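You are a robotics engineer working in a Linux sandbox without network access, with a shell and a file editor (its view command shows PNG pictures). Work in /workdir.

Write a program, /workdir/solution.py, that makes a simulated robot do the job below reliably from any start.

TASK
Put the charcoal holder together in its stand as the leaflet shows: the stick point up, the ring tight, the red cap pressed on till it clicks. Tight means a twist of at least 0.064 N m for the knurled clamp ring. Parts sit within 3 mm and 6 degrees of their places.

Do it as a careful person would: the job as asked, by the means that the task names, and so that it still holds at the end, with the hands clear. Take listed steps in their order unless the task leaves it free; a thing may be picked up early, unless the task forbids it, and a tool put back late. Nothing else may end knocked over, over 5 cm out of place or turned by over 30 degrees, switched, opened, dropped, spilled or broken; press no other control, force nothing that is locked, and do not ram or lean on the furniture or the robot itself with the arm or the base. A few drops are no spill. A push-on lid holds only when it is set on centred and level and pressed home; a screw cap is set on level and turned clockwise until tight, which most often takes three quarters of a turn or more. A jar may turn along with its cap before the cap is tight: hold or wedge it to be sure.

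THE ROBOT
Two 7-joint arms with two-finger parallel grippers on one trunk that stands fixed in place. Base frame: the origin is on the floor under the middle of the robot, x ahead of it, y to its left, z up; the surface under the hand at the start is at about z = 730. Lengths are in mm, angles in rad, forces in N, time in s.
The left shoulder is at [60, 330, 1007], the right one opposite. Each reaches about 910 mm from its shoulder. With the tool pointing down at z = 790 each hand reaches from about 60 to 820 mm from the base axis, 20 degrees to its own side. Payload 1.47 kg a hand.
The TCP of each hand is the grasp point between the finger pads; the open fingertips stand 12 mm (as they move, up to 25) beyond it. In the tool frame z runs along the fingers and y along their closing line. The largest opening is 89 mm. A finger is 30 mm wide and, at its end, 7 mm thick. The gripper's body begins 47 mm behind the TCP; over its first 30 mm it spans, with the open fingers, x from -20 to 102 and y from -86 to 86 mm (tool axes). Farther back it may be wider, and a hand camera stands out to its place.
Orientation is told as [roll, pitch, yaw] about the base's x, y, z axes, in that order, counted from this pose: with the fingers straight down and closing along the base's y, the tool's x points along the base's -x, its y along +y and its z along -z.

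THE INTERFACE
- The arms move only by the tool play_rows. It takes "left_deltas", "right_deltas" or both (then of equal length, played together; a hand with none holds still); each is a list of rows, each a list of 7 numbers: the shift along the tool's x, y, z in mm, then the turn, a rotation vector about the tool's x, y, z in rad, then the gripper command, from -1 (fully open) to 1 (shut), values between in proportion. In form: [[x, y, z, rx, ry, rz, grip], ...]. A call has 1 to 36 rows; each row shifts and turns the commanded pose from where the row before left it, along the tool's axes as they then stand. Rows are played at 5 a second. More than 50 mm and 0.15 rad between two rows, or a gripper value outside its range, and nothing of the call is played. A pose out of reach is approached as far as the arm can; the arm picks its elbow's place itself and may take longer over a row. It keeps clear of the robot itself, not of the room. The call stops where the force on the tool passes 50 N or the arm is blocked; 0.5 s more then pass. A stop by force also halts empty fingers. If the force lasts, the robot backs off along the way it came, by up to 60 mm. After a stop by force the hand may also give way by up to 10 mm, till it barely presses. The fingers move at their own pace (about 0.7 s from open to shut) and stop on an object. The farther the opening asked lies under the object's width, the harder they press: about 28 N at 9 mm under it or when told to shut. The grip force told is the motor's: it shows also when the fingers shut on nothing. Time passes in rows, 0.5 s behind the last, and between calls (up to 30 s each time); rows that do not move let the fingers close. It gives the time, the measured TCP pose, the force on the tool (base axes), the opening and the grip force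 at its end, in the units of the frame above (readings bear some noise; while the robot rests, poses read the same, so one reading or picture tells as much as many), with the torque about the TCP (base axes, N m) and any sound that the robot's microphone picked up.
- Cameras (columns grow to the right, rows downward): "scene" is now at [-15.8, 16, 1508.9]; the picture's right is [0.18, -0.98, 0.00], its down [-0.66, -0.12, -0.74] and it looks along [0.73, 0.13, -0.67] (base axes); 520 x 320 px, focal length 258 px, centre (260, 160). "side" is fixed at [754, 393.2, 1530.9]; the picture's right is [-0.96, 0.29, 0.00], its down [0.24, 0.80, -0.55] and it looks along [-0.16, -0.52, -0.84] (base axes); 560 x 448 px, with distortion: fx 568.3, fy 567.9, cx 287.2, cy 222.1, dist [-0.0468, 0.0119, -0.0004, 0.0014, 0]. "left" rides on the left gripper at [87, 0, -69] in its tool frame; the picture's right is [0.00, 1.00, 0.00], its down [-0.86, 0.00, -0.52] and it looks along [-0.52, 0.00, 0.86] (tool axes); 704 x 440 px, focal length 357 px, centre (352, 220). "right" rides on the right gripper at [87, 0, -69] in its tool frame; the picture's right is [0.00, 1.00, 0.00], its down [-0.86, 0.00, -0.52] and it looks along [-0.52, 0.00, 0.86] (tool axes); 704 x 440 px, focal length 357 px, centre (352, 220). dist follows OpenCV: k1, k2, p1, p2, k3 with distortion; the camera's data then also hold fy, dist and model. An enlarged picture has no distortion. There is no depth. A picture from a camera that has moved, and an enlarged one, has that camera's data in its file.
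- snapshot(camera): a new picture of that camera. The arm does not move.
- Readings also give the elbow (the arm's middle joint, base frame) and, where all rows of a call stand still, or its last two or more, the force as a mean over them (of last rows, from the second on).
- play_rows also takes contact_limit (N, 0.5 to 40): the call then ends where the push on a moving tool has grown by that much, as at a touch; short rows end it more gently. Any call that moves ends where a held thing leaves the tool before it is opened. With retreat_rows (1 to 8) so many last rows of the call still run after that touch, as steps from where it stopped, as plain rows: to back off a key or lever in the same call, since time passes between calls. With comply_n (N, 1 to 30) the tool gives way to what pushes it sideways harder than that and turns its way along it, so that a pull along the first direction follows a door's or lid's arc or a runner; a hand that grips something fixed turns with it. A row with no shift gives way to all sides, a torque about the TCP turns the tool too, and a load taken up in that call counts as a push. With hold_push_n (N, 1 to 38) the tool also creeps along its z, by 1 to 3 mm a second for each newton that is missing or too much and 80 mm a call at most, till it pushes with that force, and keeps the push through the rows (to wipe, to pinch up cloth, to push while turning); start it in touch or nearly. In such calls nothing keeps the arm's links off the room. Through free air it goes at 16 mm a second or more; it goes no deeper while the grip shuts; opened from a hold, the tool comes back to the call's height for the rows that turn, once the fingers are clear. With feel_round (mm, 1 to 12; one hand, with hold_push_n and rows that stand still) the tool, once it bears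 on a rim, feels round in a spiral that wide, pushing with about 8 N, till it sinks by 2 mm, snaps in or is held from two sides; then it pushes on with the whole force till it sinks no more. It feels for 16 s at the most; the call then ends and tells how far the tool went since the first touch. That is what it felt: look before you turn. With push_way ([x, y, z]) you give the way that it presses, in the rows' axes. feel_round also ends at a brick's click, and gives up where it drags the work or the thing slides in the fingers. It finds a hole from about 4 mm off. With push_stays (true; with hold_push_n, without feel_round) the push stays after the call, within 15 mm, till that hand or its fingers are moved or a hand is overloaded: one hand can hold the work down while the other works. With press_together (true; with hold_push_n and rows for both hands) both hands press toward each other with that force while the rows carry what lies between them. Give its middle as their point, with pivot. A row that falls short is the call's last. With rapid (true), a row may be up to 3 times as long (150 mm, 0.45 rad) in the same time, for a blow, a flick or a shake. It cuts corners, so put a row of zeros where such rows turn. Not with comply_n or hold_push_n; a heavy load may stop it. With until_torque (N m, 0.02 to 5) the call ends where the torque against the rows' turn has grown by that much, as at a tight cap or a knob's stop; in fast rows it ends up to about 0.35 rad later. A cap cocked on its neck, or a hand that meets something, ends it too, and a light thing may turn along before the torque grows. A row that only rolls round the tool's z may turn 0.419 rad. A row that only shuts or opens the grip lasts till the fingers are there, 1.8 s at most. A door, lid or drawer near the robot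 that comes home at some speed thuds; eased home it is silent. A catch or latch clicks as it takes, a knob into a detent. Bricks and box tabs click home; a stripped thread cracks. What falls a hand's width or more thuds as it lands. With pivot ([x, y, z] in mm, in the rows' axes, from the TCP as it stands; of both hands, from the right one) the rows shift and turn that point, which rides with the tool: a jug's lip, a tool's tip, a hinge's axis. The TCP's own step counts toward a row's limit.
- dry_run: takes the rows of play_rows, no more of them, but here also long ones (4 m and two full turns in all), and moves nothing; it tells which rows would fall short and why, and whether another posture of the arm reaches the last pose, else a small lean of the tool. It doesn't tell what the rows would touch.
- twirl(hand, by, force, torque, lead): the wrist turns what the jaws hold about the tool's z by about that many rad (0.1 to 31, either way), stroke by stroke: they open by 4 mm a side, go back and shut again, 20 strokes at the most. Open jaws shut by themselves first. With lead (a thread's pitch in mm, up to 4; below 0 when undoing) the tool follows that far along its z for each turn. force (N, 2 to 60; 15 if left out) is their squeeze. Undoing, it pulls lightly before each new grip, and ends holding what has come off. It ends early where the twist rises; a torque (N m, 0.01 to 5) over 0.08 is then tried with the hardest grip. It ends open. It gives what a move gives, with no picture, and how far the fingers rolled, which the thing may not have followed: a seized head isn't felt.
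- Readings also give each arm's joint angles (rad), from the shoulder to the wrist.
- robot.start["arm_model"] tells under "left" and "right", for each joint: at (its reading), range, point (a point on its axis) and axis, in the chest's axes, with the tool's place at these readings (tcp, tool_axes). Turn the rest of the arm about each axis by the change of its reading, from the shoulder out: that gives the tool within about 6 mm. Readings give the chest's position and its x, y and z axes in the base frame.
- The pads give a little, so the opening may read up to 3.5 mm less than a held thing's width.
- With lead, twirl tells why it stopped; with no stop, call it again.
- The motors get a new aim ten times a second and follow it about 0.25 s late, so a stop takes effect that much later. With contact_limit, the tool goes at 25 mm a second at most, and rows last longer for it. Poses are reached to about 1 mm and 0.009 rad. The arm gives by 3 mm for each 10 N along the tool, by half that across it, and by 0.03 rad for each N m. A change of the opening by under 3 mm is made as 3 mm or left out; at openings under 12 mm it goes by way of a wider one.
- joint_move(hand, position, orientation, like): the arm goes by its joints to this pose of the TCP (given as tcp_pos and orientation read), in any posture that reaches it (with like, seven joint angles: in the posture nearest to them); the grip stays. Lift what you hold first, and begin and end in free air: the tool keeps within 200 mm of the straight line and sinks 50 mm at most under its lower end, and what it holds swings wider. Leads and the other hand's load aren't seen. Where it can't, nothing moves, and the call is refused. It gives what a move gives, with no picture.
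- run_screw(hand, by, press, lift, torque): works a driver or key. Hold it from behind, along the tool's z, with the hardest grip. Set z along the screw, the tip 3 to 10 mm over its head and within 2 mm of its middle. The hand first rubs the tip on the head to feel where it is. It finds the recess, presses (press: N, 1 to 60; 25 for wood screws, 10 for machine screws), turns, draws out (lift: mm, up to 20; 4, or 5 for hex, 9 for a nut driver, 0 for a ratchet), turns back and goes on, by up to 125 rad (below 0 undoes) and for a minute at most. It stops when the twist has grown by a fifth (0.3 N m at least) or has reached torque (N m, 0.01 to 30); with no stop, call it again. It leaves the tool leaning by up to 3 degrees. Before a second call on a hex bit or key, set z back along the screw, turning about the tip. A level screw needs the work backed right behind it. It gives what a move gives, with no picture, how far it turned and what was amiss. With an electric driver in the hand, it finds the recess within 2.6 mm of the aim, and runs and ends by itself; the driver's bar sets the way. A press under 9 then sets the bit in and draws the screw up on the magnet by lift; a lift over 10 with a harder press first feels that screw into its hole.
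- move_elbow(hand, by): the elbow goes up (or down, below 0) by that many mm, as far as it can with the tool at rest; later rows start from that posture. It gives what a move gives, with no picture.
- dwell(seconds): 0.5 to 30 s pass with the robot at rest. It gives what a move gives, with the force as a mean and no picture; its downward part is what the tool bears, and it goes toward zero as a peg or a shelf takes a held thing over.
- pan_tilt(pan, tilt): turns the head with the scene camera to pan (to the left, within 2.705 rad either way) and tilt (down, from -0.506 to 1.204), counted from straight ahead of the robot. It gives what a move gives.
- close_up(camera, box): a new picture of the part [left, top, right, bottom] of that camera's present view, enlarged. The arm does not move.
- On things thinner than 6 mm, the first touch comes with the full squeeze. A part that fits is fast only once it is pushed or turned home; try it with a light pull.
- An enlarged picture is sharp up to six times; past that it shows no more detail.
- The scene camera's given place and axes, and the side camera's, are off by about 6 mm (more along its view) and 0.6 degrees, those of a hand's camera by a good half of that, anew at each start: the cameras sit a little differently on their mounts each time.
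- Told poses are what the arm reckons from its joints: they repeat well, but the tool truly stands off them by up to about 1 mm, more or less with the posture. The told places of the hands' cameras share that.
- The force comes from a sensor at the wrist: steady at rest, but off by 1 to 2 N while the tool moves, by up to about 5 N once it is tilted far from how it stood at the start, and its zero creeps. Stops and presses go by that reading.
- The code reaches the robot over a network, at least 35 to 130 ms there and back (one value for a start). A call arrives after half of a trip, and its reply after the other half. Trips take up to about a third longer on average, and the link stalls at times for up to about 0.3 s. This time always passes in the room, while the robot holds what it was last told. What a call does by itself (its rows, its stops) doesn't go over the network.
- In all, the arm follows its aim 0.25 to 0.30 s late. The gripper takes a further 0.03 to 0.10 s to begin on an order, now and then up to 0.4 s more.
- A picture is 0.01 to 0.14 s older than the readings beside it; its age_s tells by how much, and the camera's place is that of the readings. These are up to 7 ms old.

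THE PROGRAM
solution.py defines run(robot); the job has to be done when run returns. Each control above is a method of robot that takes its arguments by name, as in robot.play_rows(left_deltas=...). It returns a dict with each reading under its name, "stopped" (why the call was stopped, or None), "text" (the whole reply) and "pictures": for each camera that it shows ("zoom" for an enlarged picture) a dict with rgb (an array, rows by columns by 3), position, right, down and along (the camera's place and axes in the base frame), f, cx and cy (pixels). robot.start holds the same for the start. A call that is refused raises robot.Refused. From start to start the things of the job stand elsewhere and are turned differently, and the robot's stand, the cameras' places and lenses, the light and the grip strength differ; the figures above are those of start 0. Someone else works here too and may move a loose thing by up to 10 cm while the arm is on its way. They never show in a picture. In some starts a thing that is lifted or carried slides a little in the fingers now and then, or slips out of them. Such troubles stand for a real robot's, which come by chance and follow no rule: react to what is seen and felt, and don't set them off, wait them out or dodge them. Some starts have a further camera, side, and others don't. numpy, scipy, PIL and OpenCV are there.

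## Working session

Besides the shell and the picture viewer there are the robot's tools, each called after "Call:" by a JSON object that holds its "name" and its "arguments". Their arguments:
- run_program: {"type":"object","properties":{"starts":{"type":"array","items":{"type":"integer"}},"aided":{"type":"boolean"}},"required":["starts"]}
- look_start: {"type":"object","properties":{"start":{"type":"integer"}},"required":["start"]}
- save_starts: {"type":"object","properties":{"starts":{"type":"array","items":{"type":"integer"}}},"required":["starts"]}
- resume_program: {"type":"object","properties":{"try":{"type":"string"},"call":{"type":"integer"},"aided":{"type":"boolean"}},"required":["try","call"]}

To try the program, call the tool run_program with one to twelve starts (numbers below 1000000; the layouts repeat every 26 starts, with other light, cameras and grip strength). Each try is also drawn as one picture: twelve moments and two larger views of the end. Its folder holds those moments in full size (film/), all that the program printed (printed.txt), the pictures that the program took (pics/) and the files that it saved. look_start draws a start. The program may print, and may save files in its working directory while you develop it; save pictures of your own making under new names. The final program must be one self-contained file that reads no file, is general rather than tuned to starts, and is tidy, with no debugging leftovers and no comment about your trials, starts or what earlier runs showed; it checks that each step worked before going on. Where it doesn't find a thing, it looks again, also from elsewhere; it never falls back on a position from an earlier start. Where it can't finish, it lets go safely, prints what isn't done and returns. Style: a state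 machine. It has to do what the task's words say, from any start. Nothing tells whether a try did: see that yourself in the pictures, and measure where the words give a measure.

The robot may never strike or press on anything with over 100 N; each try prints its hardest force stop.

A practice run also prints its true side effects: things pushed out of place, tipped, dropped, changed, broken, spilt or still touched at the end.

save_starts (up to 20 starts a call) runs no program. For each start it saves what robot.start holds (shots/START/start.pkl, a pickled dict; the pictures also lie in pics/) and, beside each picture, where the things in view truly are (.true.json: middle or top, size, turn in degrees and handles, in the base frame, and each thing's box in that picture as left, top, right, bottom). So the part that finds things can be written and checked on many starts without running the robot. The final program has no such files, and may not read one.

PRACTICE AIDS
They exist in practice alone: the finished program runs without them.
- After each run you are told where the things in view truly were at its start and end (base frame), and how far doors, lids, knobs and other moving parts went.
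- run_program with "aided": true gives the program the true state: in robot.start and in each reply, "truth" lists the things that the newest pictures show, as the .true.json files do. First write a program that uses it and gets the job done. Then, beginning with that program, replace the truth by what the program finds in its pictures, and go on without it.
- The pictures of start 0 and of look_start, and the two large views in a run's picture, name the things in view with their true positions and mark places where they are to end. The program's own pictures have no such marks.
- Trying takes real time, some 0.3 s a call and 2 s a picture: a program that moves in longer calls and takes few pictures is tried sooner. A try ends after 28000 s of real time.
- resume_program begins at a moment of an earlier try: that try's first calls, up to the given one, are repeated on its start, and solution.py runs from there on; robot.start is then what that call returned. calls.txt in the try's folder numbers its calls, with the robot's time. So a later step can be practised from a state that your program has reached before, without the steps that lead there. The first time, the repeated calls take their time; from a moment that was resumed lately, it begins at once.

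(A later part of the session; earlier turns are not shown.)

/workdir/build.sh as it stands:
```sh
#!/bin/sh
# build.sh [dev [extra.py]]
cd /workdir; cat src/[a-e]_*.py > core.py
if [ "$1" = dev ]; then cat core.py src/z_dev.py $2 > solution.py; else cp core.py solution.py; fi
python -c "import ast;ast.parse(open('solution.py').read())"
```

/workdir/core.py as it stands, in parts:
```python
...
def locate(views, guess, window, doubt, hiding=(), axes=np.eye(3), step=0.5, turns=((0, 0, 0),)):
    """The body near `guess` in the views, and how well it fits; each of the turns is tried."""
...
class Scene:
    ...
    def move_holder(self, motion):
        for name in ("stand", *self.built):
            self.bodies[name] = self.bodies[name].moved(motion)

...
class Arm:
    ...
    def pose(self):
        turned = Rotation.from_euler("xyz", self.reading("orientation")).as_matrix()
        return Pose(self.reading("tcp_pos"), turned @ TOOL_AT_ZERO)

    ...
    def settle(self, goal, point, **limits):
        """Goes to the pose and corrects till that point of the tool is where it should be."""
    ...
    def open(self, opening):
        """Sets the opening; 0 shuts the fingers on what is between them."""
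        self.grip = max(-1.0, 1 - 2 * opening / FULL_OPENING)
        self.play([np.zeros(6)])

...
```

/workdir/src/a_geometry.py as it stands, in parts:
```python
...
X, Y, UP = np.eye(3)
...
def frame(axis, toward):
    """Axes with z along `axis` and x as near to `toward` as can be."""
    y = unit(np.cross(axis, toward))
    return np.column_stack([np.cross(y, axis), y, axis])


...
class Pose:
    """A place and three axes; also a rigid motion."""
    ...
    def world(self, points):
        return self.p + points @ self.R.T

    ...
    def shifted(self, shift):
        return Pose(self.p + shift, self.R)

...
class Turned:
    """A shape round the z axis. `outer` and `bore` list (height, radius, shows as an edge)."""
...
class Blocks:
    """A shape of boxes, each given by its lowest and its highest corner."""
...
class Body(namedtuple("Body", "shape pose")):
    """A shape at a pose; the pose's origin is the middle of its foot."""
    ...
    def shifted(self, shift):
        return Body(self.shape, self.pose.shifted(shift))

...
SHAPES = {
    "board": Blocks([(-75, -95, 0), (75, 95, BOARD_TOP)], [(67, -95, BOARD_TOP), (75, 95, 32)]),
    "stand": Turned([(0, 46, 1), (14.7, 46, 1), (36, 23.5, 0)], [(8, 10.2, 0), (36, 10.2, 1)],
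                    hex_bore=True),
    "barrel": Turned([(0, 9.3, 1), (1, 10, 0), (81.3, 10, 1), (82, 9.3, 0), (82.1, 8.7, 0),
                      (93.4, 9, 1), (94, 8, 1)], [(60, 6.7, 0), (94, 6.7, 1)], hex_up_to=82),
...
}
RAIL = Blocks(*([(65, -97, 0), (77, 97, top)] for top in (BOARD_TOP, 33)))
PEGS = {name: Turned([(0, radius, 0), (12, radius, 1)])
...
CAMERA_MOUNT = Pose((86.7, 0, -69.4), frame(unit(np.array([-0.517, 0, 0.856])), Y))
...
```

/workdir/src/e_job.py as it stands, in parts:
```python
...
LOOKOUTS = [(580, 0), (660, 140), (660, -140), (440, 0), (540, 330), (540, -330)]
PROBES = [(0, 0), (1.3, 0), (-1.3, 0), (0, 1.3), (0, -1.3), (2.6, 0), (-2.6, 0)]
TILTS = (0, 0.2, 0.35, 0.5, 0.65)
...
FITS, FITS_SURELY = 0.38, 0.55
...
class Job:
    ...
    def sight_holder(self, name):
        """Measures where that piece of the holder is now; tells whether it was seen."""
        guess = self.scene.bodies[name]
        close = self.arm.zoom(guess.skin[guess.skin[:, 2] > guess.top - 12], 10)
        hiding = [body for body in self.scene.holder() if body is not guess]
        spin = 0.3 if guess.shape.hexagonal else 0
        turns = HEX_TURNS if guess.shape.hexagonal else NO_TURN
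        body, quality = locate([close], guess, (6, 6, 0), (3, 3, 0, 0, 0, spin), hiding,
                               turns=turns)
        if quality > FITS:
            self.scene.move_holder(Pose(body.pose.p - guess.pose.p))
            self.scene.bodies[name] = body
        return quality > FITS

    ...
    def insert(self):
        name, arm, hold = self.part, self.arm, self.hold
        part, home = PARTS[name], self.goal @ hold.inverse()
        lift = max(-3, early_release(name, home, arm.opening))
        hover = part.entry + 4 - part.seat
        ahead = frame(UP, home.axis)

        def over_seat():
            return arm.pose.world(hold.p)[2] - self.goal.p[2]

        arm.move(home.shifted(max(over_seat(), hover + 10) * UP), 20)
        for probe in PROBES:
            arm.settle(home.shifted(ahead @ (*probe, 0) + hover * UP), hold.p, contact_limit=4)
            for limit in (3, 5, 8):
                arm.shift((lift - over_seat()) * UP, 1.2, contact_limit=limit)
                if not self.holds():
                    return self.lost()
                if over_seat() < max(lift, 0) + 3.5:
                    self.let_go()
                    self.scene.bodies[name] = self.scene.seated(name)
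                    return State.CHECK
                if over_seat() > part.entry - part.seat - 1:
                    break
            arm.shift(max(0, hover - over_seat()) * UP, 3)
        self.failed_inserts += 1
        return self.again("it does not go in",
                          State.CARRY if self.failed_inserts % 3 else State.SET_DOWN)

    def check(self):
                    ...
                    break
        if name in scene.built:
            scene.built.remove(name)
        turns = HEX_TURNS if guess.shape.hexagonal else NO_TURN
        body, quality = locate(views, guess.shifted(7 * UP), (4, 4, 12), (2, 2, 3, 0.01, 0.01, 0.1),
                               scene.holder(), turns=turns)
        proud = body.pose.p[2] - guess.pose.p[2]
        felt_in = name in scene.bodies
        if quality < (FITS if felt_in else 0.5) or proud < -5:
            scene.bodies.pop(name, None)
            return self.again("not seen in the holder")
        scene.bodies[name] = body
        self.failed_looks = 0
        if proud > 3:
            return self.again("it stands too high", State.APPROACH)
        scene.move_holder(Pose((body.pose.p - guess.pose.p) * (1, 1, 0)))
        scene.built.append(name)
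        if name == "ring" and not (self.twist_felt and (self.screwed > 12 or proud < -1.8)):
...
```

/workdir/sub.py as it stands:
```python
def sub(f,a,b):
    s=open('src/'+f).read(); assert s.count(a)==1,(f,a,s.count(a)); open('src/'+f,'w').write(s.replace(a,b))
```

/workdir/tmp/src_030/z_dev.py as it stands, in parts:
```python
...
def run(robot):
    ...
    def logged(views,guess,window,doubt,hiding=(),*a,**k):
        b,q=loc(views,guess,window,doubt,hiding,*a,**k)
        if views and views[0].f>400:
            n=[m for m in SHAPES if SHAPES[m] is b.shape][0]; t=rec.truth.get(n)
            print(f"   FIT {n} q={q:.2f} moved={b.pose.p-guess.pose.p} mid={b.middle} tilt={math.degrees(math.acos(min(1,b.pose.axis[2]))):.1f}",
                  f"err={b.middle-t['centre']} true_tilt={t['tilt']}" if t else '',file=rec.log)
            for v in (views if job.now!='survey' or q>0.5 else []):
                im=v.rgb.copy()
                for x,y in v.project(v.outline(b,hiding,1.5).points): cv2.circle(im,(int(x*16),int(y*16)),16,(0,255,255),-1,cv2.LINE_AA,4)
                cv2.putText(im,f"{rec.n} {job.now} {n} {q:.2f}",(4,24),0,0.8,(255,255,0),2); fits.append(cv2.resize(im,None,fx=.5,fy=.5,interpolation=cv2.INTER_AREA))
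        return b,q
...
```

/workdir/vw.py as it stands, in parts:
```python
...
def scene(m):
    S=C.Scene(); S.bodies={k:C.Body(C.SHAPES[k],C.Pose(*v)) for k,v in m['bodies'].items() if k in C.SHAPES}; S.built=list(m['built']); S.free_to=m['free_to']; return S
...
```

```bash
cd /workdir && python - <<'E'
from sub import sub
sub('a_geometry.py','''RAIL = Blocks(''','''SOCKET = Turned([(35, 12, 0), (36, 12, 0)], [(35, 10.2, 0), (36, 10.2, 1)], hex_bore=True)
RAIL = Blocks(''')
sub('e_job.py','''        body, quality = locate([close], guess, (6, 6, 0), (3, 3, 0, 0, 0, spin), hiding,
                               turns=turns)
        if quality > FITS:
            self.scene.move_holder(Pose(body.pose.p - guess.pose.p))
            self.scene.bodies[name] = body
''','''        mark = Body(SOCKET, guess.pose) if name == "stand" else guess
        body, quality = locate([close], mark, (6, 6, 0), (3, 3, 0, 0, 0, spin), hiding, turns=turns)
        if quality > FITS:
            self.scene.move_holder(Pose(body.pose.p - guess.pose.p))
            self.scene.bodies[name] = Body(guess.shape, body.pose)
''')
sub('e_job.py','''        ahead = frame(UP, home.axis)
''','''        sight_line = frame(UP, self.goal.p - arm.pose.world(CAMERA_MOUNT.p * UP))
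''')
sub('e_job.py','''            arm.settle(home.shifted(ahead @ (*probe, 0) + hover * UP), hold.p, contact_limit=4)''','''            arm.settle(home.shifted(sight_line @ (*probe, hover)), hold.p, contact_limit=4)''')
sub('e_job.py','''(2.6, 0), (-2.6, 0)]''','''(2.6, 0), (-2.6, 0), (4, 0), (-4, 0)]''')
sub('z_dev.py','''n=[m for m in SHAPES if SHAPES[m] is b.shape][0]''','''n=([m for m in SHAPES if SHAPES[m] is b.shape]+['stand'])[0]''')
E
cat runs/033_start157/printed.txt; awk '/== approach collet/{f=1} /== approach ring/{f=0} f' runs/033_start157/log.txt | cut -c1-190 | sed 's/ T\[[^]]*\]//; s/ q\[[^]]*\]//' | awk '/FIT/{c++; if(st=="survey"||st=="aim"){last=$0; next}} /^==/{st=$2} {if(last){print last; last=""} print}' | sed -n 20,200p
```

```text
barrel: it has left the fingers
collet: it has left the fingers
stick: it has left the fingers
ring: it has left the fingers
ring: it cannot be brought to the holder so
ring: the holder is not where it was
ring: the holder is not where it was
ring: the holder is not where it was
ring: the holder is not where it was
ring: it does not go in
ring: the holder is not where it was
ring: it does not go in
ring: the holder is not where it was
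ring: it does not go in
ring: it is not where it was
ring: not in sight
ring: not in sight
ring: not in sight
ring: not in sight
ring: the holder is not where it was
ring: the holder is not where it was
Not done: ring on and tight; cap on and clicked ('survey' keeps failing for the ring).
real 1625 calls 664 sim 1332.2
86 play_rows left_deltas=1 -> [615.7, -39.0, 883.2] F[0.9, 0.6, 0.0] w0.0/16.7 t127.2
INJECTED drop collet [ 2.5  0.4 74.1]
== carry collet left 147
87 play_rows left_deltas=1 -> [615.7, -39.0, 883.2] F[1.0, 0.7, -0.1] w28.1/0.1 t128.4
88 play_rows left_deltas=1 -> [615.5, -39.2, 912.5] F[0.9, 0.8, 0.1] w28.1/0.0 t129.4
89 dwell seconds=4
collet: it has left the fingers
== survey collet left 151
90 joint_move hand=left -> [579.7, 0.5, 1010.3] F[0.7, 1.4, -0.3] w28.1/0.0 t135.8
91 play_rows left_deltas=1 -> [579.9, 0.4, 1010.3] F[0.7, 1.1, -0.1] w88.4/0.1 t137.2
92 dwell seconds=0.5
93 snapshot camera=left
94 close_up camera=left box=[320, 144, 437, 217]
   FIT collet q=0.44 moved=[-0.8  0.3 -0.1] mid=[659.2 -27.4 763.4] tilt=0.0 err=[-1.8  0.6  0.4] true_tilt=180
95 close_up camera=left box=[320, 144, 437, 217]
   FIT collet q=0.42 moved=[-0.8  0.2 -0.1] mid=[659.1 -27.4 763.3] tilt=0.1 err=[-1.9  0.6  0.3] true_tilt=180
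96 close_up camera=left box=[318, 146, 435, 219]
   FIT collet q=0.36 moved=[-1.2 -0.2  0.8] mid=[655.7 -29.1 765.2] tilt=15.9 err=[-5.3 -1.1  2.2] true_tilt=180
97 play_rows left_deltas=3 -> [580.3, -89.8, 1010.0] F[0.6, 1.1, -0.1] w88.4/0.1 t142.6
98 dwell seconds=0.5
99 close_up camera=left box=[225, 144, 343, 217]
   FIT collet q=0.39 moved=[-0.3  0.2  0. ] mid=[657.  -27.3 761.5] tilt=12.8 err=[-4.   0.7 -1.5] true_tilt=180
== approach collet left 167
100 joint_move hand=left -> [600.2, 438.9, 999.9] F[0.4, 0.9, -0.3] w88.4/0.2 t147.8
101 joint_move hand=right -> [653.4, -33.7, 912.0] F[0.0, 0.3, -0.2] w88.8/0.1 t149.5
102 play_rows right_deltas=1 -> [653.6, -33.2, 912.1] F[-0.4, 0.4, 0.1] w27.6/0.1 t150.9
103 dwell seconds=0.5
104 close_up camera=right box=[283, 314, 400, 387]
   FIT collet q=0.41 moved=[ 1.1 -2.  -0.4] mid=[662.8 -28.  756.6] tilt=14.9 err=[ 1.8  0.  -6.4] true_tilt=180
105 play_rows right_deltas=11 contact_limit=6 -> [654.6, -35.1, 810.6] F[-0.5, 0.4, 0.2] w27.6/0.0 t157.0
106 dwell seconds=0.5
107 close_up camera=right box=[288, 299, 405, 373]
   FIT collet q=0.61 moved=[ 0.  -0.4 -0.7] mid=[662.8 -28.3 756. ] tilt=14.8 err=[ 1.8 -0.3 -7. ] true_tilt=180
108 play_rows right_deltas=1 contact_limit=6 -> [655.2, -36.1, 809.3] F[-0.5, 0.3, 0.4] w27.6/0.1 t159.1
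   PLAN right 28.0 tilt 0.7 along 24
== grasp collet right 178
109 play_rows right_deltas=7 contact_limit=5 -> [654.2, -36.1, 778.7] F[-0.5, 0.4, 0.2] w27.6/0.0 t161.1
110 play_rows right_deltas=1 -> [654.0, -35.0, 778.7] F[-0.6, 0.6, 0.2] w15.9/20.8 t162.3
111 play_rows right_deltas=4 -> [650.0, -37.9, 798.0] F[-0.5, 0.4, -0.1] w15.9/21.1 t163.7
== carry collet right 183
112 play_rows right_deltas=4 -> [650.0, -39.0, 890.1] F[-0.4, 0.5, -0.2] w15.9/21.0 t165.2
113 joint_move hand=right -> [613.1, 70.3, 893.0] F[-0.3, 0.4, -0.2] w15.9/21.1 t167.1
114 play_rows right_deltas=1 contact_limit=5 -> [613.1, 70.0, 892.4] F[-0.4, 0.2, -0.2] w15.9/21.0 t167.8
115 dwell seconds=0.5
== aim collet right 192
116 close_up camera=right box=[282, 286, 416, 369]
   FIT collet q=0.56 moved=[ 0. -0.  0.] mid=[617.6  73.  860.7] tilt=8.0 err=[  1.6  -1.  -14.3] true_tilt=165
117 close_up camera=right box=[289, 175, 410, 251]
   FIT barrel q=0.79 moved=[ 1.6 -0.8 -0. ] mid=[657.6 102.6 785.2] tilt=0.3 err=[ 0.6 -1.4  0.2] true_tilt=0
== insert collet right 195
118 play_rows right_deltas=3 -> [656.6, 102.2, 894.0] F[-0.1, 0.4, 0.1] w15.9/21.0 t171.1
119 play_rows right_deltas=2 contact_limit=4 -> [656.3, 101.9, 883.4] F[-0.5, 0.4, -0.1] w15.9/20.8 t172.1
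120 play_rows right_deltas=1 -> [656.3, 102.0, 883.6] F[-0.5, 0.6, -0.1] w15.9/20.3 t172.8
121 play_rows right_deltas=1 -> [657.3, 101.8, 883.5] F[-0.5, 0.5, -0.1] w15.9/20.8 t173.7
122 play_rows right_deltas=1 -> [657.3, 103.0, 884.5] F[-0.5, 0.5, 0.2] w15.9/20.8 t174.5
123 play_rows right_deltas=1 -> [656.5, 101.7, 884.3] F[-0.4, 0.4, -0.1] w15.9/21.0 t175.3
124 play_rows right_deltas=17 contact_limit=3 -> [657.0, 102.6, 864.6] F[-0.4, 0.4, 1.7] w15.9/20.6 t179.4
125 play_rows right_deltas=1 -> [656.9, 102.6, 864.5] F[-0.4, 0.4, 0.4] w34.0/0.1 t180.4
126 play_rows right_deltas=3 -> [657.3, 102.3, 878.7] F[-0.1, 0.3, 0.3] w34.0/0.1 t181.6
== check collet right 208
127 play_rows right_deltas=2 -> [657.6, 101.9, 923.3] F[-0.4, 0.3, 0.0] w34.0/0.0 t182.6
128 joint_move hand=right -> [657.7, 102.2, 918.7] F[-0.4, 0.5, 0.1] w34.0/0.0 t183.5
129 play_rows right_deltas=1 -> [657.6, 102.2, 917.9] F[-0.4, 0.3, 0.2] w60.0/0.1 t184.5
130 dwell seconds=0.5
131 close_up camera=right box=[291, 266, 409, 339]
132 play_rows right_deltas=1 -> [657.6, 102.0, 923.0] F[-0.3, 0.5, 0.1] w60.0/0.0 t186.5
133 joint_move hand=right -> [584.2, 49.4, 918.3] F[-0.1, 0.3, 0.2] w60.0/0.0 t187.8
134 play_rows right_deltas=1 -> [584.6, 49.7, 917.8] F[-0.2, 0.2, 0.0] w60.0/0.1 t188.6
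135 dwell seconds=0.5
136 close_up camera=right box=[292, 101, 410, 175]
   FIT collet q=0.42 moved=[ -0.7   0.  -11.6] mid=[657.1 102.5 822.9] tilt=0.5 err=[-128.9 -115.5   84.9] true_tilt=85
== approach stick right 215
137 joint_move hand=right -> [679.1, -67.4, 918.7] F[-0.1, 0.3, -0.3] w60.0/0.1 t191.5
138 play_rows right_deltas=1 -> [678.9, -67.8, 918.7] F[-0.2, 0.4, 0.2] w28.1/0.0 t192.7
139 dwell seconds=0.5
140 close_up camera=right box=[291, 242, 409, 315]
   FIT stick q=0.75 moved=[ 0.8 -1.3  0.1] mid=[680.2 -68.5 776.8] tilt=0.2 err=[ 0.2 -1.5 -0.2] true_tilt=0
141 play_rows right_deltas=6 contact_limit=6 -> [680.1, -68.2, 858.2] F[-0.6, 0.1, 0.1] w28.1/0.0 t197.0
142 dwell seconds=0.5
143 close_up camera=right box=[292, 263, 409, 336]
   FIT stick q=0.76 moved=[0.2 0.  0.2] mid=[680.4 -68.5 777. ] tilt=0.2 err=[ 0.4 -1.5  0. ] true_tilt=0
144 play_rows right_deltas=1 contact_limit=6 -> [680.5, -68.3, 859.1] F[-0.3, 0.0, 0.1] w28.1/0.1 t199.4
   PLAN right 28.0 tilt 0.55 along 60
== grasp stick right 223
145 play_rows right_deltas=10 contact_limit=5 -> [680.6, -68.0, 813.1] F[-0.2, 0.4, -0.1] w28.1/0.1 t202.0
146 play_rows right_deltas=1 -> [680.6, -68.1, 813.4] F[-0.2, 0.3, 0.2] w8.0/21.5 t203.2
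147 play_rows right_deltas=4 -> [680.2, -68.3, 833.0] F[-0.3, 0.4, -0.1] w8.0/20.8 t204.6
148 play_rows right_deltas=2 -> [677.9, -65.7, 882.6] F[-0.4, 0.4, 0.0] w8.0/21.2 t205.6
149 play_rows right_deltas=1 -> [678.0, -65.6, 882.9] F[-0.4, 0.3, -0.1] w17.6/0.1 t206.7
150 play_rows right_deltas=1 -> [678.0, -65.6, 882.9] F[-0.5, 0.4, -0.1] w0.0/16.9 t207.7
INJECTED drop stick [-1.7  2.9 49.4]
== carry stick right 232
151 play_rows right_deltas=1 -> [678.0, -65.6, 882.9] F[-0.5, 0.4, 0.0] w20.0/0.0 t208.8
152 play_rows right_deltas=2 -> [678.7, -65.9, 918.7] F[-0.3, 0.3, 0.1] w20.0/0.1 t209.8
153 dwell seconds=4
stick: it has left the fingers
== survey stick right 236
154 joint_move hand=right -> [579.6, -0.1, 1009.9] F[-0.3, 0.3, -0.2] w20.0/0.0 t216.3
155 play_rows right_deltas=1 -> [579.8, -0.0, 1010.6] F[-0.3, 0.6, 0.0] w88.8/0.0 t217.7
156 dwell seconds=0.5
157 snapshot camera=right
158 close_up camera=right box=[390, 100, 507, 174]
   FIT stick q=0.54 moved=[-0.4 -0.   0.2] mid=[699.5 -92.  777.3] tilt=0.2 err=[  9.5 -12.   -5.7] true_tilt=24
159 close_up camera=right box=[366, 120, 484, 193]
   FIT stick q=0.46 moved=[ 5.4 -6.2 -0.2] mid=[685.8 -75.2 776.5] tilt=0.2 err=[-4.2  4.8 -6.5] true_tilt=24
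160 close_up camera=right box=[389, 101, 506, 174]
   FIT stick q=0.50 moved=[-0.1 -0.1  0.1] mid=[696.  -87.8 791. ] tilt=0.4 err=[ 6.  -7.8  8. ] true_tilt=24
161 close_up camera=right box=[370, 99, 511, 187]
   FIT stick q=0.35 moved=[-6.3  6.8  0.2] mid=[698.6 -90.  752.4] tilt=90.0 err=[  8.6 -10.  -30.6] true_tilt=24
162 close_up camera=right box=[367, 119, 485, 192]
   FIT stick q=0.44 moved=[-0.1  0.6 -0. ] mid=[679.8 -67.9 790.7] tilt=0.1 err=[-10.2  12.1   7.7] true_tilt=24
163 close_up camera=right box=[376, 98, 511, 183]
   FIT stick q=0.34 moved=[-0.6  0.8 -1.7] mid=[676.9 -66.4 774.2] tilt=18.6 err=[-13.1  13.6  -8.8] true_tilt=24
164 close_up camera=right box=[386, 100, 507, 176]
   FIT stick q=0.50 moved=[-6.3  7.1  1.4] mid=[697.8 -89.8 754.5] tilt=90.1 err=[  7.8  -9.8 -28.5] true_tilt=24
165 close_up camera=right box=[395, 177, 512, 251]
   FIT stick q=0.28 moved=[ 0.  -0.8  0.6] mid=[ 631.9 -102.   776.4] tilt=25.3 err=[-58.1 -22.   -6.6] true_tilt=24
166 play_rows right_deltas=3 -> [579.8, -89.2, 1010.2] F[-0.6, 0.8, 0.2] w88.8/0.1 t228.6
167 dwell seconds=0.5
168 close_up camera=right box=[278, 100, 413, 185]
   FIT stick q=0.38 moved=[-1.5  1.7  1.9] mid=[698.1 -90.3 779.2] tilt=0.1 err=[  8.1 -10.3  -3.8] true_tilt=24
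== approach stick right 264
169 joint_move hand=right -> [699.1, -92.0, 918.2] F[-0.3, 0.8, -0.1] w88.8/0.0 t233.0
170 play_rows right_deltas=1 -> [699.8, -92.8, 917.9] F[-0.5, 0.3, 0.3] w27.6/0.0 t234.4
171 dwell seconds=0.5
172 close_up camera=right box=[352, 228, 469, 302]
   FIT stick q=0.85 moved=[-0.4 -0.8  0. ] mid=[690.4 -81.5 782.6] tilt=23.7 err=[ 0.4 -1.5 -0.4] true_tilt=24
173 play_rows right_deltas=6 contact_limit=6 -> [699.4, -92.6, 866.5] F[-0.4, 0.5, 0.1] w27.6/0.1 t238.4
174 dwell seconds=0.5
175 close_up camera=right box=[330, 250, 447, 324]
   FIT stick q=0.85 moved=[-3.1 -2.8  0.1] mid=[687.8 -84.  782.6] tilt=23.9 err=[-2.2 -4.  -0.4] true_tilt=24
176 play_rows right_deltas=1 contact_limit=6 -> [697.4, -94.9, 866.6] F[-0.4, 0.5, 0.4] w27.6/0.1 t240.5
   PLAN right 28.0 tilt 0.55 along 60
== grasp stick right 272
177 play_rows right_deltas=11 contact_limit=5 -> [697.3, -94.6, 815.0] F[-0.3, 0.5, 0.4] w27.6/0.0 t243.3
178 play_rows right_deltas=1 -> [697.0, -94.1, 816.2] F[-1.2, 1.8, 0.9] w8.0/20.6 t244.5
179 play_rows right_deltas=4 -> [702.9, -101.2, 834.2] F[-0.5, 0.3, 0.0] w8.0/20.5 t245.9
== carry stick right 278
180 play_rows right_deltas=4 -> [702.7, -100.9, 932.4] F[-0.2, 0.3, 0.4] w8.0/21.1 t247.4
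181 joint_move hand=right -> [619.4, 67.7, 937.7] F[-0.2, 0.7, 0.0] w8.0/20.8 t249.1
182 play_rows right_deltas=1 contact_limit=5 -> [619.8, 67.4, 942.3] F[-0.4, 0.6, 0.1] w8.0/20.7 t249.8
183 dwell seconds=0.5
== aim stick right 284
184 close_up camera=right box=[265, 272, 433, 377]
   FIT stick q=0.84 moved=[0.  0.  0.1] mid=[622.9  70.4 906.7] tilt=0.8 err=[ 0.9 -0.6 -0.3] true_tilt=1
185 close_up camera=right box=[292, 168, 409, 242]
   FIT collet q=0.43 moved=[-0.5  0.4  0. ] mid=[656.5 101.7 822.9] tilt=0.5 err=[-129.5 -116.3   84.9] true_tilt=85
== insert stick right 286
186 play_rows right_deltas=3 -> [653.5, 99.6, 943.2] F[-0.1, 0.6, 0.2] w8.0/20.7 t252.9
187 play_rows right_deltas=2 contact_limit=4 -> [653.6, 99.1, 925.5] F[-0.5, 0.4, 0.1] w8.0/21.4 t254.2
188 play_rows right_deltas=1 -> [653.7, 99.1, 926.0] F[-0.4, 0.5, 0.3] w8.0/21.1 t255.0
189 play_rows right_deltas=36 contact_limit=3 -> [654.4, 99.2, 883.6] F[-0.2, 0.4, 0.3] w8.0/20.6 t262.8
190 play_rows right_deltas=7 contact_limit=3 -> [654.4, 99.4, 875.3] F[-0.2, 0.5, 0.1] w8.0/20.8 t264.8
191 play_rows right_deltas=1 -> [654.4, 99.4, 875.4] F[-0.4, 0.6, 0.1] w26.0/0.0 t266.0
192 play_rows right_deltas=3 -> [654.2, 99.5, 891.3] F[-0.4, 0.6, -0.1] w26.0/0.0 t267.2
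== check stick right 302
193 play_rows right_deltas=3 -> [653.6, 99.2, 954.6] F[-0.2, 0.4, 0.0] w26.0/0.1 t268.4
194 joint_move hand=right -> [657.4, 101.5, 948.7] F[-0.4, 0.4, 0.3] w26.0/0.0 t269.4
195 play_rows right_deltas=1 -> [657.1, 101.8, 948.6] F[-0.5, 0.6, 0.2] w60.0/0.0 t270.6
196 dwell seconds=0.5
197 close_up camera=right box=[290, 259, 408, 333]
198 play_rows right_deltas=1 -> [656.9, 101.7, 953.9] F[-0.4, 0.6, 0.2] w60.0/0.2 t272.5
199 joint_move hand=right -> [583.9, 48.6, 948.9] F[-0.4, 0.5, 0.4] w60.0/0.0 t273.8
200 play_rows right_deltas=1 -> [584.1, 48.8, 949.0] F[-0.3, 0.5, 0.3] w60.0/0.1 t274.6
201 dwell seconds=0.5
202 close_up camera=right box=[291, 110, 408, 183]
   FIT stick q=0.71 moved=[ 1.3  1.  -7.6] mid=[657.9 102.8 830.4] tilt=0.0 err=[ 0.9 -1.2 -0.6] true_tilt=0
```

```bash
cd /workdir && cat > t47.py <<'E'
import glob,re,numpy as np,collections
np.set_printoptions(precision=2,suppress=True,linewidth=190)
R=collections.defaultdict(list)
for run in sorted(glob.glob('runs/029*')+glob.glob('runs/03*')):
    st=prev=None
    try: L=open(run+'/log.txt').read().split('\n')
    except Exception: continue
    for i,l in enumerate(L):
        if l.startswith('=='): prev=st; st=l.split()[1:3]; best=None
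        elif 'FIT' in l and st[0]=='check':
            q=float(l.split()[2][2:]); mv=np.array(re.search(r'moved=\[(.*?)\]',l).group(1).split(),float)
            e=re.search(r'err=\[(.*?)\]',l); e=np.array(e.group(1).split(),float) if e else np.full(3,99.)
            R[st[1],prev[0]].append((run[5:],q,mv[2]+7,np.linalg.norm(e),np.hypot(*mv[:2]),l.split('true_tilt=')[-1]))
for k,v in sorted(R.items()):
    good=[x for x in v if x[3]<3]; bad=[x for x in v if x[3]>=3]
    if good:
        A=np.array([x[1:5] for x in good]); print(k,len(good),'q',A[:,0].min(),np.median(A[:,0]),'proud',A[:,1].min().round(1),A[:,1].max().round(1),'xy',A[:,3].max().round(1))
    print('   bad',k,[(x[0],x[1],round(x[2],1),round(x[3])) for x in bad])
E
python t47.py
```

```text
('barrel', 'insert') 31 q 0.53 0.78 proud -1.0 1.4 xy 2.9
   bad ('barrel', 'insert') [('032_start130', 0.05, np.float64(18.6), 39)]
('barrel', 'survey') 1 q 0.84 0.84 proud 0.2 0.2 xy 0.6
   bad ('barrel', 'survey') [('032_start139', 0.16, np.float64(-5.4), 924), ('033_start156', 0.13, np.float64(9.3), 510), ('033_start164', 0.14, np.float64(-5.8), 268), ('033_start165', 0.2, np.float64(4.3), 274)]
('cap', 'insert') 28 q 0.53 0.76 proud -1.0 1.4 xy 1.6
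   bad ('cap', 'insert') []
('cap', 'press') 28 q 0.54 0.745 proud -2.2 0.2 xy 1.3
   bad ('cap', 'press') []
('cap', 'survey') 4 q 0.74 0.78 proud -0.1 1.5 xy 1.6
   bad ('cap', 'survey') []
('collet', 'insert') 28 q 0.68 0.79 proud -1.4 1.6 xy 2.4
   bad ('collet', 'insert') [('032_start131', 0.08, np.float64(3.7), 43), ('032_start138', 0.05, np.float64(18.8), 104), ('033_start157', 0.42, np.float64(-4.6), 193)]
('collet', 'survey') 2 q 0.72 0.725 proud 0.0 0.0 xy 0.7
   bad ('collet', 'survey') []
('ring', 'insert') 29 q 0.56 0.62 proud -1.5 1.7 xy 1.3
   bad ('ring', 'insert') []
('ring', 'survey') 1 q 0.64 0.64 proud -0.1 -0.1 xy 1.3
   bad ('ring', 'survey') []
('ring', 'tighten') 29 q 0.47 0.6 proud -3.7 -1.6 xy 2.1
   bad ('ring', 'tighten') []
('stick', 'insert') 29 q 0.47 0.64 proud -1.7 1.8 xy 3.4
   bad ('stick', 'insert') [('033_start162', 0.6, np.float64(-4.7), 5)]
```

```bash
cd /workdir && python - <<'E'
from sub import sub
sub('e_job.py','''        if quality < (FITS if felt_in else 0.5) or proud < -5:
''','''        lowest = -3 if name == "collet" else -5    # the barrel's thread looks like a sunk collet
        if quality < (FITS if felt_in else 0.5) or proud < lowest:
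''')
E
./build.sh; cat t36.py; for r in 164 156 165 161; do echo "#### $r"; awk '/^== survey/{s=1} /^== (approach|check|carry)/{s=0} s' runs/033_start$r/log.txt | grep -v "joint_move\|dwell\|play_rows" | cut -c1-150 | awk '/FIT/{q=substr($3,3); if(q>0.5) print; next} {print}' | sed -n 4,40p; done
```

```text
from vw import *
R=pickle.load(open('tmp/sightings.pkl','rb'))
import itertools
for name in C.PARTS:
    print('=====',name)
    rows=[r for r in R if r['name']==name]
    for key,G in itertools.groupby(rows,key=lambda r:(r['run'],r['k'])):
        G=list(G); Q=lambda r:min(r['q'],r['ends']+.3)-0.08*(r['rest']=='LEANING')
        T=[r for r in G if r['err']<5]; F=[r for r in G if r['err']>30 and Q(r)>0.3]
        s=f"{key[0][5:8]}_{key[0][-2:]} {key[1]:3} tilt{G[0]['tilt']:3} "
        if T: r=max(T,key=Q); s+=f"T {r['rest'][0]} q{r['q']:.2f} e{r['ends']:.2f} sh{r['share']:.2f} | "
        else: s+=' '*25+'| '
        for r in sorted(F,key=lambda r:-Q(r)*min(1,r['share']/.5))[:3]: s+=f"F {r['rest'][0]} q{r['q']:.2f} e{r['ends']:.2f} sh{r['share']:.2f}; "
        if T or F: print(s)
#### 164
   FIT barrel q=0.64 moved=[-0.3  0.2 -0.2] mid=[ 731.7 -241.1  781.4] tilt=0.1 err=[ 1.7 -1.1 -0.6] true_tilt=0
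   FIT barrel q=0.64 moved=[-0.4  0.2 -0.2] mid=[ 731.7 -241.   781.5] tilt=0.1 err=[ 1.7 -1.  -0.5] true_tilt=0
   FIT barrel q=0.74 moved=[-0.1  1.9  0. ] mid=[ 731.7 -240.5  782. ] tilt=0.2 err=[ 1.7 -0.5 -0. ] true_tilt=0
   FIT barrel q=0.52 moved=[ 3.9 -8.8 -0.4] mid=[ 730.7 -239.1  781.4] tilt=0.0 err=[ 0.7  0.9 -0.6] true_tilt=0
   FIT barrel q=0.50 moved=[ 3.9 -8.5 -0.3] mid=[ 730.4 -238.5  781.4] tilt=0.1 err=[ 0.4  1.5 -0.6] true_tilt=0
== survey barrel right 43
35 snapshot camera=right
36 close_up camera=right box=[496, 94, 685, 212]
   FIT barrel q=0.73 moved=[ 0.   0.1 -0.5] mid=[ 688.3 -244.3  757.5] tilt=90.1 err=[-2.7  1.7 -0.5] true_tilt=90
   FIT barrel q=0.73 moved=[ 0.1 -0.1 -0.5] mid=[ 688.3 -244.3  757.5] tilt=90.1 err=[-2.7  1.7 -0.5] true_tilt=90
   FIT barrel q=0.63 moved=[-0.  -0.4 -0.3] mid=[ 688.8 -244.1  757.7] tilt=90.0 err=[-2.2  1.9 -0.3] true_tilt=90
   FIT barrel q=0.62 moved=[-0.5  2.1 -0.3] mid=[ 688.8 -244.1  757.8] tilt=90.0 err=[-2.2  1.9 -0.2] true_tilt=90
37 close_up camera=right box=[498, 91, 692, 212]
   FIT barrel q=0.65 moved=[-0.2  1.6 -1.2] mid=[ 688.7 -245.1  756.3] tilt=95.1 err=[-2.3  0.9 -1.7] true_tilt=90
   FIT barrel q=0.74 moved=[ 0.2  0.1 -2.2] mid=[ 688.6 -245.   756.4] tilt=91.6 err=[-2.4  1.  -1.6] true_tilt=90
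   FIT barrel q=0.74 moved=[ 0.2  0.  -2.5] mid=[ 688.6 -245.   756.4] tilt=91.8 err=[-2.4  1.  -1.6] true_tilt=90
   FIT barrel q=0.54 moved=[-0.2  2.9 -1.5] mid=[ 688.6 -241.5  761.7] tilt=99.1 err=[-2.4  4.5  3.7] true_tilt=90
   FIT barrel q=0.53 moved=[-0.3  3.4 -1.3] mid=[ 688.5 -241.1  762.2] tilt=99.9 err=[-2.5  4.9  4.2] true_tilt=90
   FIT barrel q=0.68 moved=[0.  0.6 0.1] mid=[ 687.7 -243.1  759.2] tilt=88.4 err=[-3.3  2.9  1.2] true_tilt=90
   FIT barrel q=0.54 moved=[-0.4  2.  -0.9] mid=[ 687.5 -236.6  767.8] tilt=107.5 err=[-3.5  9.4  9.8] true_tilt=90
   FIT barrel q=0.56 moved=[ 0.  -0.6 -1.4] mid=[ 687.  -235.1  769.8] tilt=109.3 err=[-4.  10.9 11.8] true_tilt=90
38 close_up camera=right box=[490, 88, 690, 213]
39 close_up camera=right box=[531, 135, 655, 213]
42 close_up camera=right box=[394, 85, 614, 222]
   FIT barrel q=0.71 moved=[ 0.9 -0.3 -0.4] mid=[ 688.6 -244.8  756.7] tilt=90.9 err=[-2.4  1.2 -1.3] true_tilt=90
   FIT barrel q=0.70 moved=[0.  0.  0.1] mid=[ 688.6 -244.8  756.7] tilt=91.0 err=[-2.4  1.2 -1.3] true_tilt=90
   FIT barrel q=0.72 moved=[ 0.2 -0.4 -1.1] mid=[ 688.5 -244.7  756.8] tilt=90.2 err=[-2.5  1.3 -1.2] true_tilt=90
   FIT barrel q=0.71 moved=[ 0.2 -0.4 -1.1] mid=[ 688.5 -244.7  756.8] tilt=90.2 err=[-2.5  1.3 -1.2] true_tilt=90
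   FIT barrel q=0.62 moved=[ 0.2 -0.6 -1.1] mid=[ 689.  -244.6  757. ] tilt=89.9 err=[-2.   1.4 -1. ] true_tilt=90
   FIT barrel q=0.62 moved=[ 0.2 -0.6 -1.1] mid=[ 689.  -244.6  757. ] tilt=89.9 err=[-2.   1.4 -1. ] true_tilt=90
barrel: not in sight
== survey barrel right 113
55 snapshot camera=left
56 close_up camera=left box=[553, 101, 687, 185]
   FIT barrel q=0.68 moved=[-7.1  0.3  2. ] mid=[ 775.4 -142.3  742.6] tilt=95.9 err=[ 84.4 103.7 -15.4] true_tilt=90
   FIT barrel q=0.58 moved=[-0.5  1.1  0.3] mid=[ 780.  -130.9  741.6] tilt=90.3 err=[ 89.  115.1 -16.4] true_tilt=90
   FIT barrel q=0.58 moved=[-0.7  1.6  0. ] mid=[ 780.2 -131.5  741.4] tilt=91.9 err=[ 89.2 114.5 -16.6] true_tilt=90
#### 156
   FIT barrel q=0.75 moved=[-0.5  0.2  0.2] mid=[ 730.4 -191.3  782. ] tilt=0.0 err=[ 0.4 -1.3 -0. ] true_tilt=0
   FIT barrel q=0.76 moved=[-0.6  0.5  0.3] mid=[ 730.4 -191.2  782.1] tilt=0.0 err=[ 0.4 -1.2  0.1] true_tilt=0
   FIT barrel q=0.76 moved=[-0.4  0.8  0.2] mid=[ 730.4 -191.3  782. ] tilt=0.0 err=[ 0.4 -1.3 -0. ] true_tilt=0
   FIT barrel q=0.76 moved=[-0.4  0.9  0.2] mid=[ 730.4 -191.3  782. ] tilt=0.0 err=[ 0.4 -1.3 -0. ] true_tilt=0
   FIT barrel q=0.76 moved=[-0.5  0.5  0.3] mid=[ 730.4 -191.2  782. ] tilt=0.0 err=[ 0.4 -1.2  0. ] true_tilt=0
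   FIT barrel q=0.76 moved=[-0.5  0.6  0.3] mid=[ 730.4 -191.2  782. ] tilt=0.0 err=[ 0.4 -1.2  0. ] true_tilt=0
   FIT barrel q=0.68 moved=[-0.3  0.7  0.3] mid=[ 730.6 -191.2  781.9] tilt=0.2 err=[ 0.6 -1.2 -0.1] true_tilt=0
== survey barrel right 45
34 snapshot camera=right
35 close_up camera=right box=[494, 47, 629, 131]
   FIT barrel q=0.78 moved=[-0.3  0.2  0.1] mid=[ 730.3 -190.4  781.9] tilt=0.1 err=[ 0.3 -0.4 -0.1] true_tilt=0
   FIT barrel q=0.78 moved=[-0.3  0.1  0.1] mid=[ 730.3 -190.4  781.8] tilt=0.1 err=[ 0.3 -0.4 -0.2] true_tilt=0
   FIT barrel q=0.75 moved=[-0.7 -0.1  0.1] mid=[ 730.2 -190.3  782. ] tilt=0.1 err=[ 0.2 -0.3 -0. ] true_tilt=0
   FIT barrel q=0.79 moved=[-0.3  0.4  0.1] mid=[ 730.3 -190.4  781.9] tilt=0.1 err=[ 0.3 -0.4 -0.1] true_tilt=0
   FIT barrel q=0.50 moved=[-5.4  9.1  0.4] mid=[ 731.6 -192.7  782.7] tilt=0.1 err=[ 1.6 -2.7  0.7] true_tilt=0
== survey barrel right 78
54 snapshot camera=right
55 close_up camera=right box=[444, 86, 632, 203]
   FIT barrel q=0.74 moved=[ 1.  -0.2  0. ] mid=[ 691.4 -195.6  758. ] tilt=90.1 err=[ 0.4 -0.6 -0. ] true_tilt=90
   FIT barrel q=0.75 moved=[ 0.6 -0.3 -0.2] mid=[ 691.5 -195.7  758. ] tilt=90.0 err=[ 0.5 -0.7 -0. ] true_tilt=90
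   FIT barrel q=0.65 moved=[ 0.4 -0.2 -0. ] mid=[ 692.2 -195.7  757.9] tilt=90.1 err=[ 1.2 -0.7 -0.1] true_tilt=90
   FIT barrel q=0.65 moved=[ 0.1 -0.2  0.5] mid=[ 691.9 -195.4  758.6] tilt=90.0 err=[ 0.9 -0.4  0.6] true_tilt=90
56 close_up camera=right box=[447, 58, 638, 178]
59 close_up camera=right box=[343, 76, 561, 212]
   FIT barrel q=0.72 moved=[-0.3  0.3  0.5] mid=[ 691.2 -195.4  758.4] tilt=90.0 err=[ 0.2 -0.4  0.4] true_tilt=90
   FIT barrel q=0.72 moved=[-0.2  0.2  0.4] mid=[ 691.2 -195.4  758.4] tilt=90.1 err=[ 0.2 -0.4  0.4] true_tilt=90
   FIT barrel q=0.65 moved=[-0.5  0.3  0.5] mid=[ 691.8 -195.4  758.5] tilt=90.1 err=[ 0.8 -0.4  0.5] true_tilt=90
   FIT barrel q=0.65 moved=[-0.2 -0.  -0. ] mid=[ 691.7 -195.4  758.5] tilt=90.1 err=[ 0.7 -0.4  0.5] true_tilt=90
   FIT barrel q=0.58 moved=[-8.2  0.4  0.3] mid=[ 701.2 -195.7  758.6] tilt=90.0 err=[10.2 -0.7  0.6] true_tilt=90
== survey barrel right 439
232 snapshot camera=right
barrel: not in sight
== survey barrel right 460
245 snapshot camera=left
barrel: not in sight
== survey barrel left 470
250 snapshot camera=right
#### 165
   FIT barrel q=0.77 moved=[-0.4  0.4 -0.3] mid=[730.5 -39.1 781.6] tilt=0.1 err=[ 0.5  0.9 -0.4] true_tilt=0
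   FIT barrel q=0.77 moved=[-0.4  0.2 -0.3] mid=[730.5 -39.1 781.6] tilt=0.1 err=[ 0.5  0.9 -0.4] true_tilt=0
   FIT barrel q=0.77 moved=[-0.6  0.5 -0.4] mid=[730.5 -39.1 781.6] tilt=0.1 err=[ 0.5  0.9 -0.4] true_tilt=0
   FIT barrel q=0.58 moved=[-0.6  0.1 -0.4] mid=[730.4 -39.3 781.5] tilt=0.1 err=[ 0.4  0.7 -0.5] true_tilt=0
   FIT barrel q=0.54 moved=[-0.7 -0.2 -0.1] mid=[730.2 -39.3 781.9] tilt=0.3 err=[ 0.2  0.7 -0.1] true_tilt=0
== survey barrel left 41
34 snapshot camera=left
35 close_up camera=left box=[303, 87, 490, 204]
   FIT barrel q=0.71 moved=[ 0.7 -0.3 -0.6] mid=[691.1 -45.6 757.5] tilt=90.1 err=[ 0.1  0.4 -0.5] true_tilt=90
   FIT barrel q=0.69 moved=[ 0.  -0.2  0.3] mid=[690.6 -45.5 758.4] tilt=90.1 err=[-0.4  0.5  0.4] true_tilt=90
36 close_up camera=left box=[297, 83, 490, 204]
   FIT barrel q=0.71 moved=[ 0.7 -0.4 -1. ] mid=[690.9 -45.5 758.1] tilt=92.9 err=[-0.1  0.5  0.1] true_tilt=90
   FIT barrel q=0.71 moved=[ 0.8 -0.4 -0.9] mid=[690.9 -45.5 758.1] tilt=92.9 err=[-0.1  0.5  0.1] true_tilt=90
   FIT barrel q=0.69 moved=[ 0.  -0.  -1.2] mid=[690.8 -45.3 759.5] tilt=94.2 err=[-0.2  0.7  1.5] true_tilt=90
   FIT barrel q=0.71 moved=[ 0.3 -0.1 -0.6] mid=[690.8 -45.3 759.6] tilt=93.3 err=[-0.2  0.7  1.6] true_tilt=90
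   FIT barrel q=0.70 moved=[-1.5 -0.1 -0.7] mid=[689.5 -45.3 759.8] tilt=86.6 err=[-1.5  0.7  1.8] true_tilt=90
   FIT barrel q=0.71 moved=[ 0.3 -0.2  0.4] mid=[691.  -45.6 757.4] tilt=92.6 err=[-0.   0.4 -0.6] true_tilt=90
   FIT barrel q=0.63 moved=[ 0.1 -0.9 -4.6] mid=[690.8 -45.2 760.3] tilt=100.5 err=[-0.2  0.8  2.3] true_tilt=90
   FIT barrel q=0.54 moved=[ 0.  -0.6 -3.6] mid=[690.7 -44.5 764.4] tilt=104.8 err=[-0.3  1.5  6.4] true_tilt=90
37 close_up camera=left box=[313, 102, 479, 206]
38 close_up camera=left box=[304, 114, 482, 226]
41 close_up camera=left box=[197, 77, 417, 214]
   FIT barrel q=0.69 moved=[-0.1 -0.4 -2.9] mid=[690.6 -45.4 759.1] tilt=90.7 err=[-0.4  0.6  1.1] true_tilt=90
   FIT barrel q=0.68 moved=[0.2 0.  0.1] mid=[690.8 -45.4 759.1] tilt=90.8 err=[-0.2  0.6  1.1] true_tilt=90
   FIT barrel q=0.68 moved=[-0.   0.2  1. ] mid=[691.1 -45.4 759. ] tilt=90.1 err=[0.1 0.6 1. ] true_tilt=90
   FIT barrel q=0.69 moved=[-0.  -0.5 -4. ] mid=[690.7 -45.4 759. ] tilt=90.8 err=[-0.3  0.6  1. ] true_tilt=90
   FIT barrel q=0.68 moved=[ 0.2  0.  -0. ] mid=[690.8 -45.4 759.1] tilt=90.8 err=[-0.2  0.6  1.1] true_tilt=90
   FIT barrel q=0.69 moved=[-0.2 -0.2 -2.4] mid=[690.6 -45.4 759.1] tilt=90.6 err=[-0.4  0.6  1.1] true_tilt=90
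   FIT barrel q=0.68 moved=[0.2 0.  0.1] mid=[690.8 -45.4 759.1] tilt=90.7 err=[-0.2  0.6  1.1] true_tilt=90
   FIT barrel q=0.69 moved=[-0.2 -0.2 -2.4] mid=[690.6 -45.4 759.1] tilt=90.6 err=[-0.4  0.6  1.1] true_tilt=90
   FIT barrel q=0.68 moved=[0.2 0.  0.1] mid=[690.8 -45.4 759.1] tilt=90.7 err=[-0.2  0.6  1.1] true_tilt=90
   FIT barrel q=0.68 moved=[1.8 0.3 1.5] mid=[691.2 -45.4 759.1] tilt=90.2 err=[0.2 0.6 1.1] true_tilt=90
   FIT barrel q=0.68 moved=[-0.3 -0.   0.4] mid=[690.9 -45.4 759.1] tilt=90.8 err=[-0.1  0.6  1.1] true_tilt=90
   FIT barrel q=0.68 moved=[0.5 0.1 0.7] mid=[691.1 -45.4 759. ] tilt=90.2 err=[0.1 0.6 1. ] true_tilt=90
   FIT barrel q=0.69 moved=[-0.3 -0.1 -2. ] mid=[690.6 -45.4 759.1] tilt=90.6 err=[-0.4  0.6  1.1] true_tilt=90
   FIT barrel q=0.68 moved=[0.2 0.  0.1] mid=[690.8 -45.4 759.1] tilt=90.8 err=[-0.2  0.6  1.1] true_tilt=90
barrel: not in sight
#### 161
   FIT barrel q=0.78 moved=[-0.2  0.3 -0.2] mid=[680.6 -90.9 781.7] tilt=0.2 err=[ 0.6 -0.9 -0.3] true_tilt=0
   FIT barrel q=0.78 moved=[ 0.1  0.2 -0.2] mid=[680.6 -90.9 781.7] tilt=0.2 err=[ 0.6 -0.9 -0.3] true_tilt=0
   FIT barrel q=0.77 moved=[ 2.1 -2.7 -0.2] mid=[680.6 -90.9 781.8] tilt=0.1 err=[ 0.6 -0.9 -0.2] true_tilt=0
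   FIT barrel q=0.77 moved=[-0.5  0.4 -0.2] mid=[680.6 -90.9 781.7] tilt=0.2 err=[ 0.6 -0.9 -0.3] true_tilt=0
   FIT barrel q=0.77 moved=[ 2.5 -3.1 -0.1] mid=[680.6 -90.9 781.6] tilt=0.2 err=[ 0.6 -0.9 -0.4] true_tilt=0
== survey barrel left 44
33 snapshot camera=left
34 close_up camera=left box=[387, 113, 505, 186]
   FIT barrel q=0.78 moved=[-0.7  0.9 -0. ] mid=[680.7 -90.8 781.9] tilt=0.2 err=[ 0.7 -0.8 -0.1] true_tilt=0
   FIT barrel q=0.77 moved=[-0.2  0.4 -0. ] mid=[680.7 -90.8 781.8] tilt=0.2 err=[ 0.7 -0.8 -0.2] true_tilt=0
   FIT barrel q=0.77 moved=[-0.4  0.5 -0.1] mid=[680.7 -90.8 781.9] tilt=0.2 err=[ 0.7 -0.8 -0.1] true_tilt=0
   FIT barrel q=0.77 moved=[ 2.2 -2.6  0. ] mid=[680.7 -90.8 781.8] tilt=0.1 err=[ 0.7 -0.8 -0.2] true_tilt=0
   FIT barrel q=0.77 moved=[ 2.3 -2.9  0. ] mid=[680.7 -90.8 781.8] tilt=0.2 err=[ 0.7 -0.8 -0.2] true_tilt=0
== survey collet left 146
89 snapshot camera=left
90 close_up camera=left box=[279, 211, 396, 284]
   FIT collet q=0.52 moved=[ 0.1  0.8 -0. ] mid=[587.9  10.1 737.6] tilt=85.9 err=[ -1.1   0.1 -18.4] true_tilt=85
   FIT collet q=0.50 moved=[ 0.1  0.8 -0. ] mid=[587.9  10.1 737.6] tilt=85.9 err=[ -1.1   0.1 -18.4] true_tilt=85
91 close_up camera=left box=[278, 211, 396, 284]
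94 close_up camera=left box=[364, 211, 481, 284]
== survey collet left 161
98 snapshot camera=left
collet: not in sight
== survey collet left 168
103 snapshot camera=right
collet: not in sight
== survey collet right 177
107 snapshot camera=right
108 close_up camera=right box=[281, 76, 398, 150]
   FIT collet q=0.66 moved=[ 0.6  0.  -0.8] mid=[588.4   9.7 754.9] tilt=85.8 err=[-0.6 -0.3 -1.1] true_tilt=85
   FIT collet q=0.66 moved=[ 0.6 -0.7 -0.7] mid=[588.4   9.7 754.9] tilt=85.7 err=[-0.6 -0.3 -1.1] true_tilt=85
109 close_up camera=right box=[281, 74, 398, 147]
   FIT collet q=0.72 moved=[-0.9 -0.2 -3.2] mid=[588.8   9.7 753.5] tilt=85.0 err=[-0.2 -0.3 -2.5] true_tilt=85
110 close_up camera=right box=[282, 83, 399, 156]
113 close_up camera=right box=[370, 73, 488, 147]
   FIT collet q=0.63 moved=[ 0.3  0.3 -2.1] mid=[588.8   9.8 753.5] tilt=85.5 err=[-0.2 -0.2 -2.5] true_tilt=85
   FIT collet q=0.62 moved=[ 0.3  0.4 -2. ] mid=[588.8   9.9 753.6] tilt=85.6 err=[-0.2 -0.1 -2.4] true_tilt=85
```

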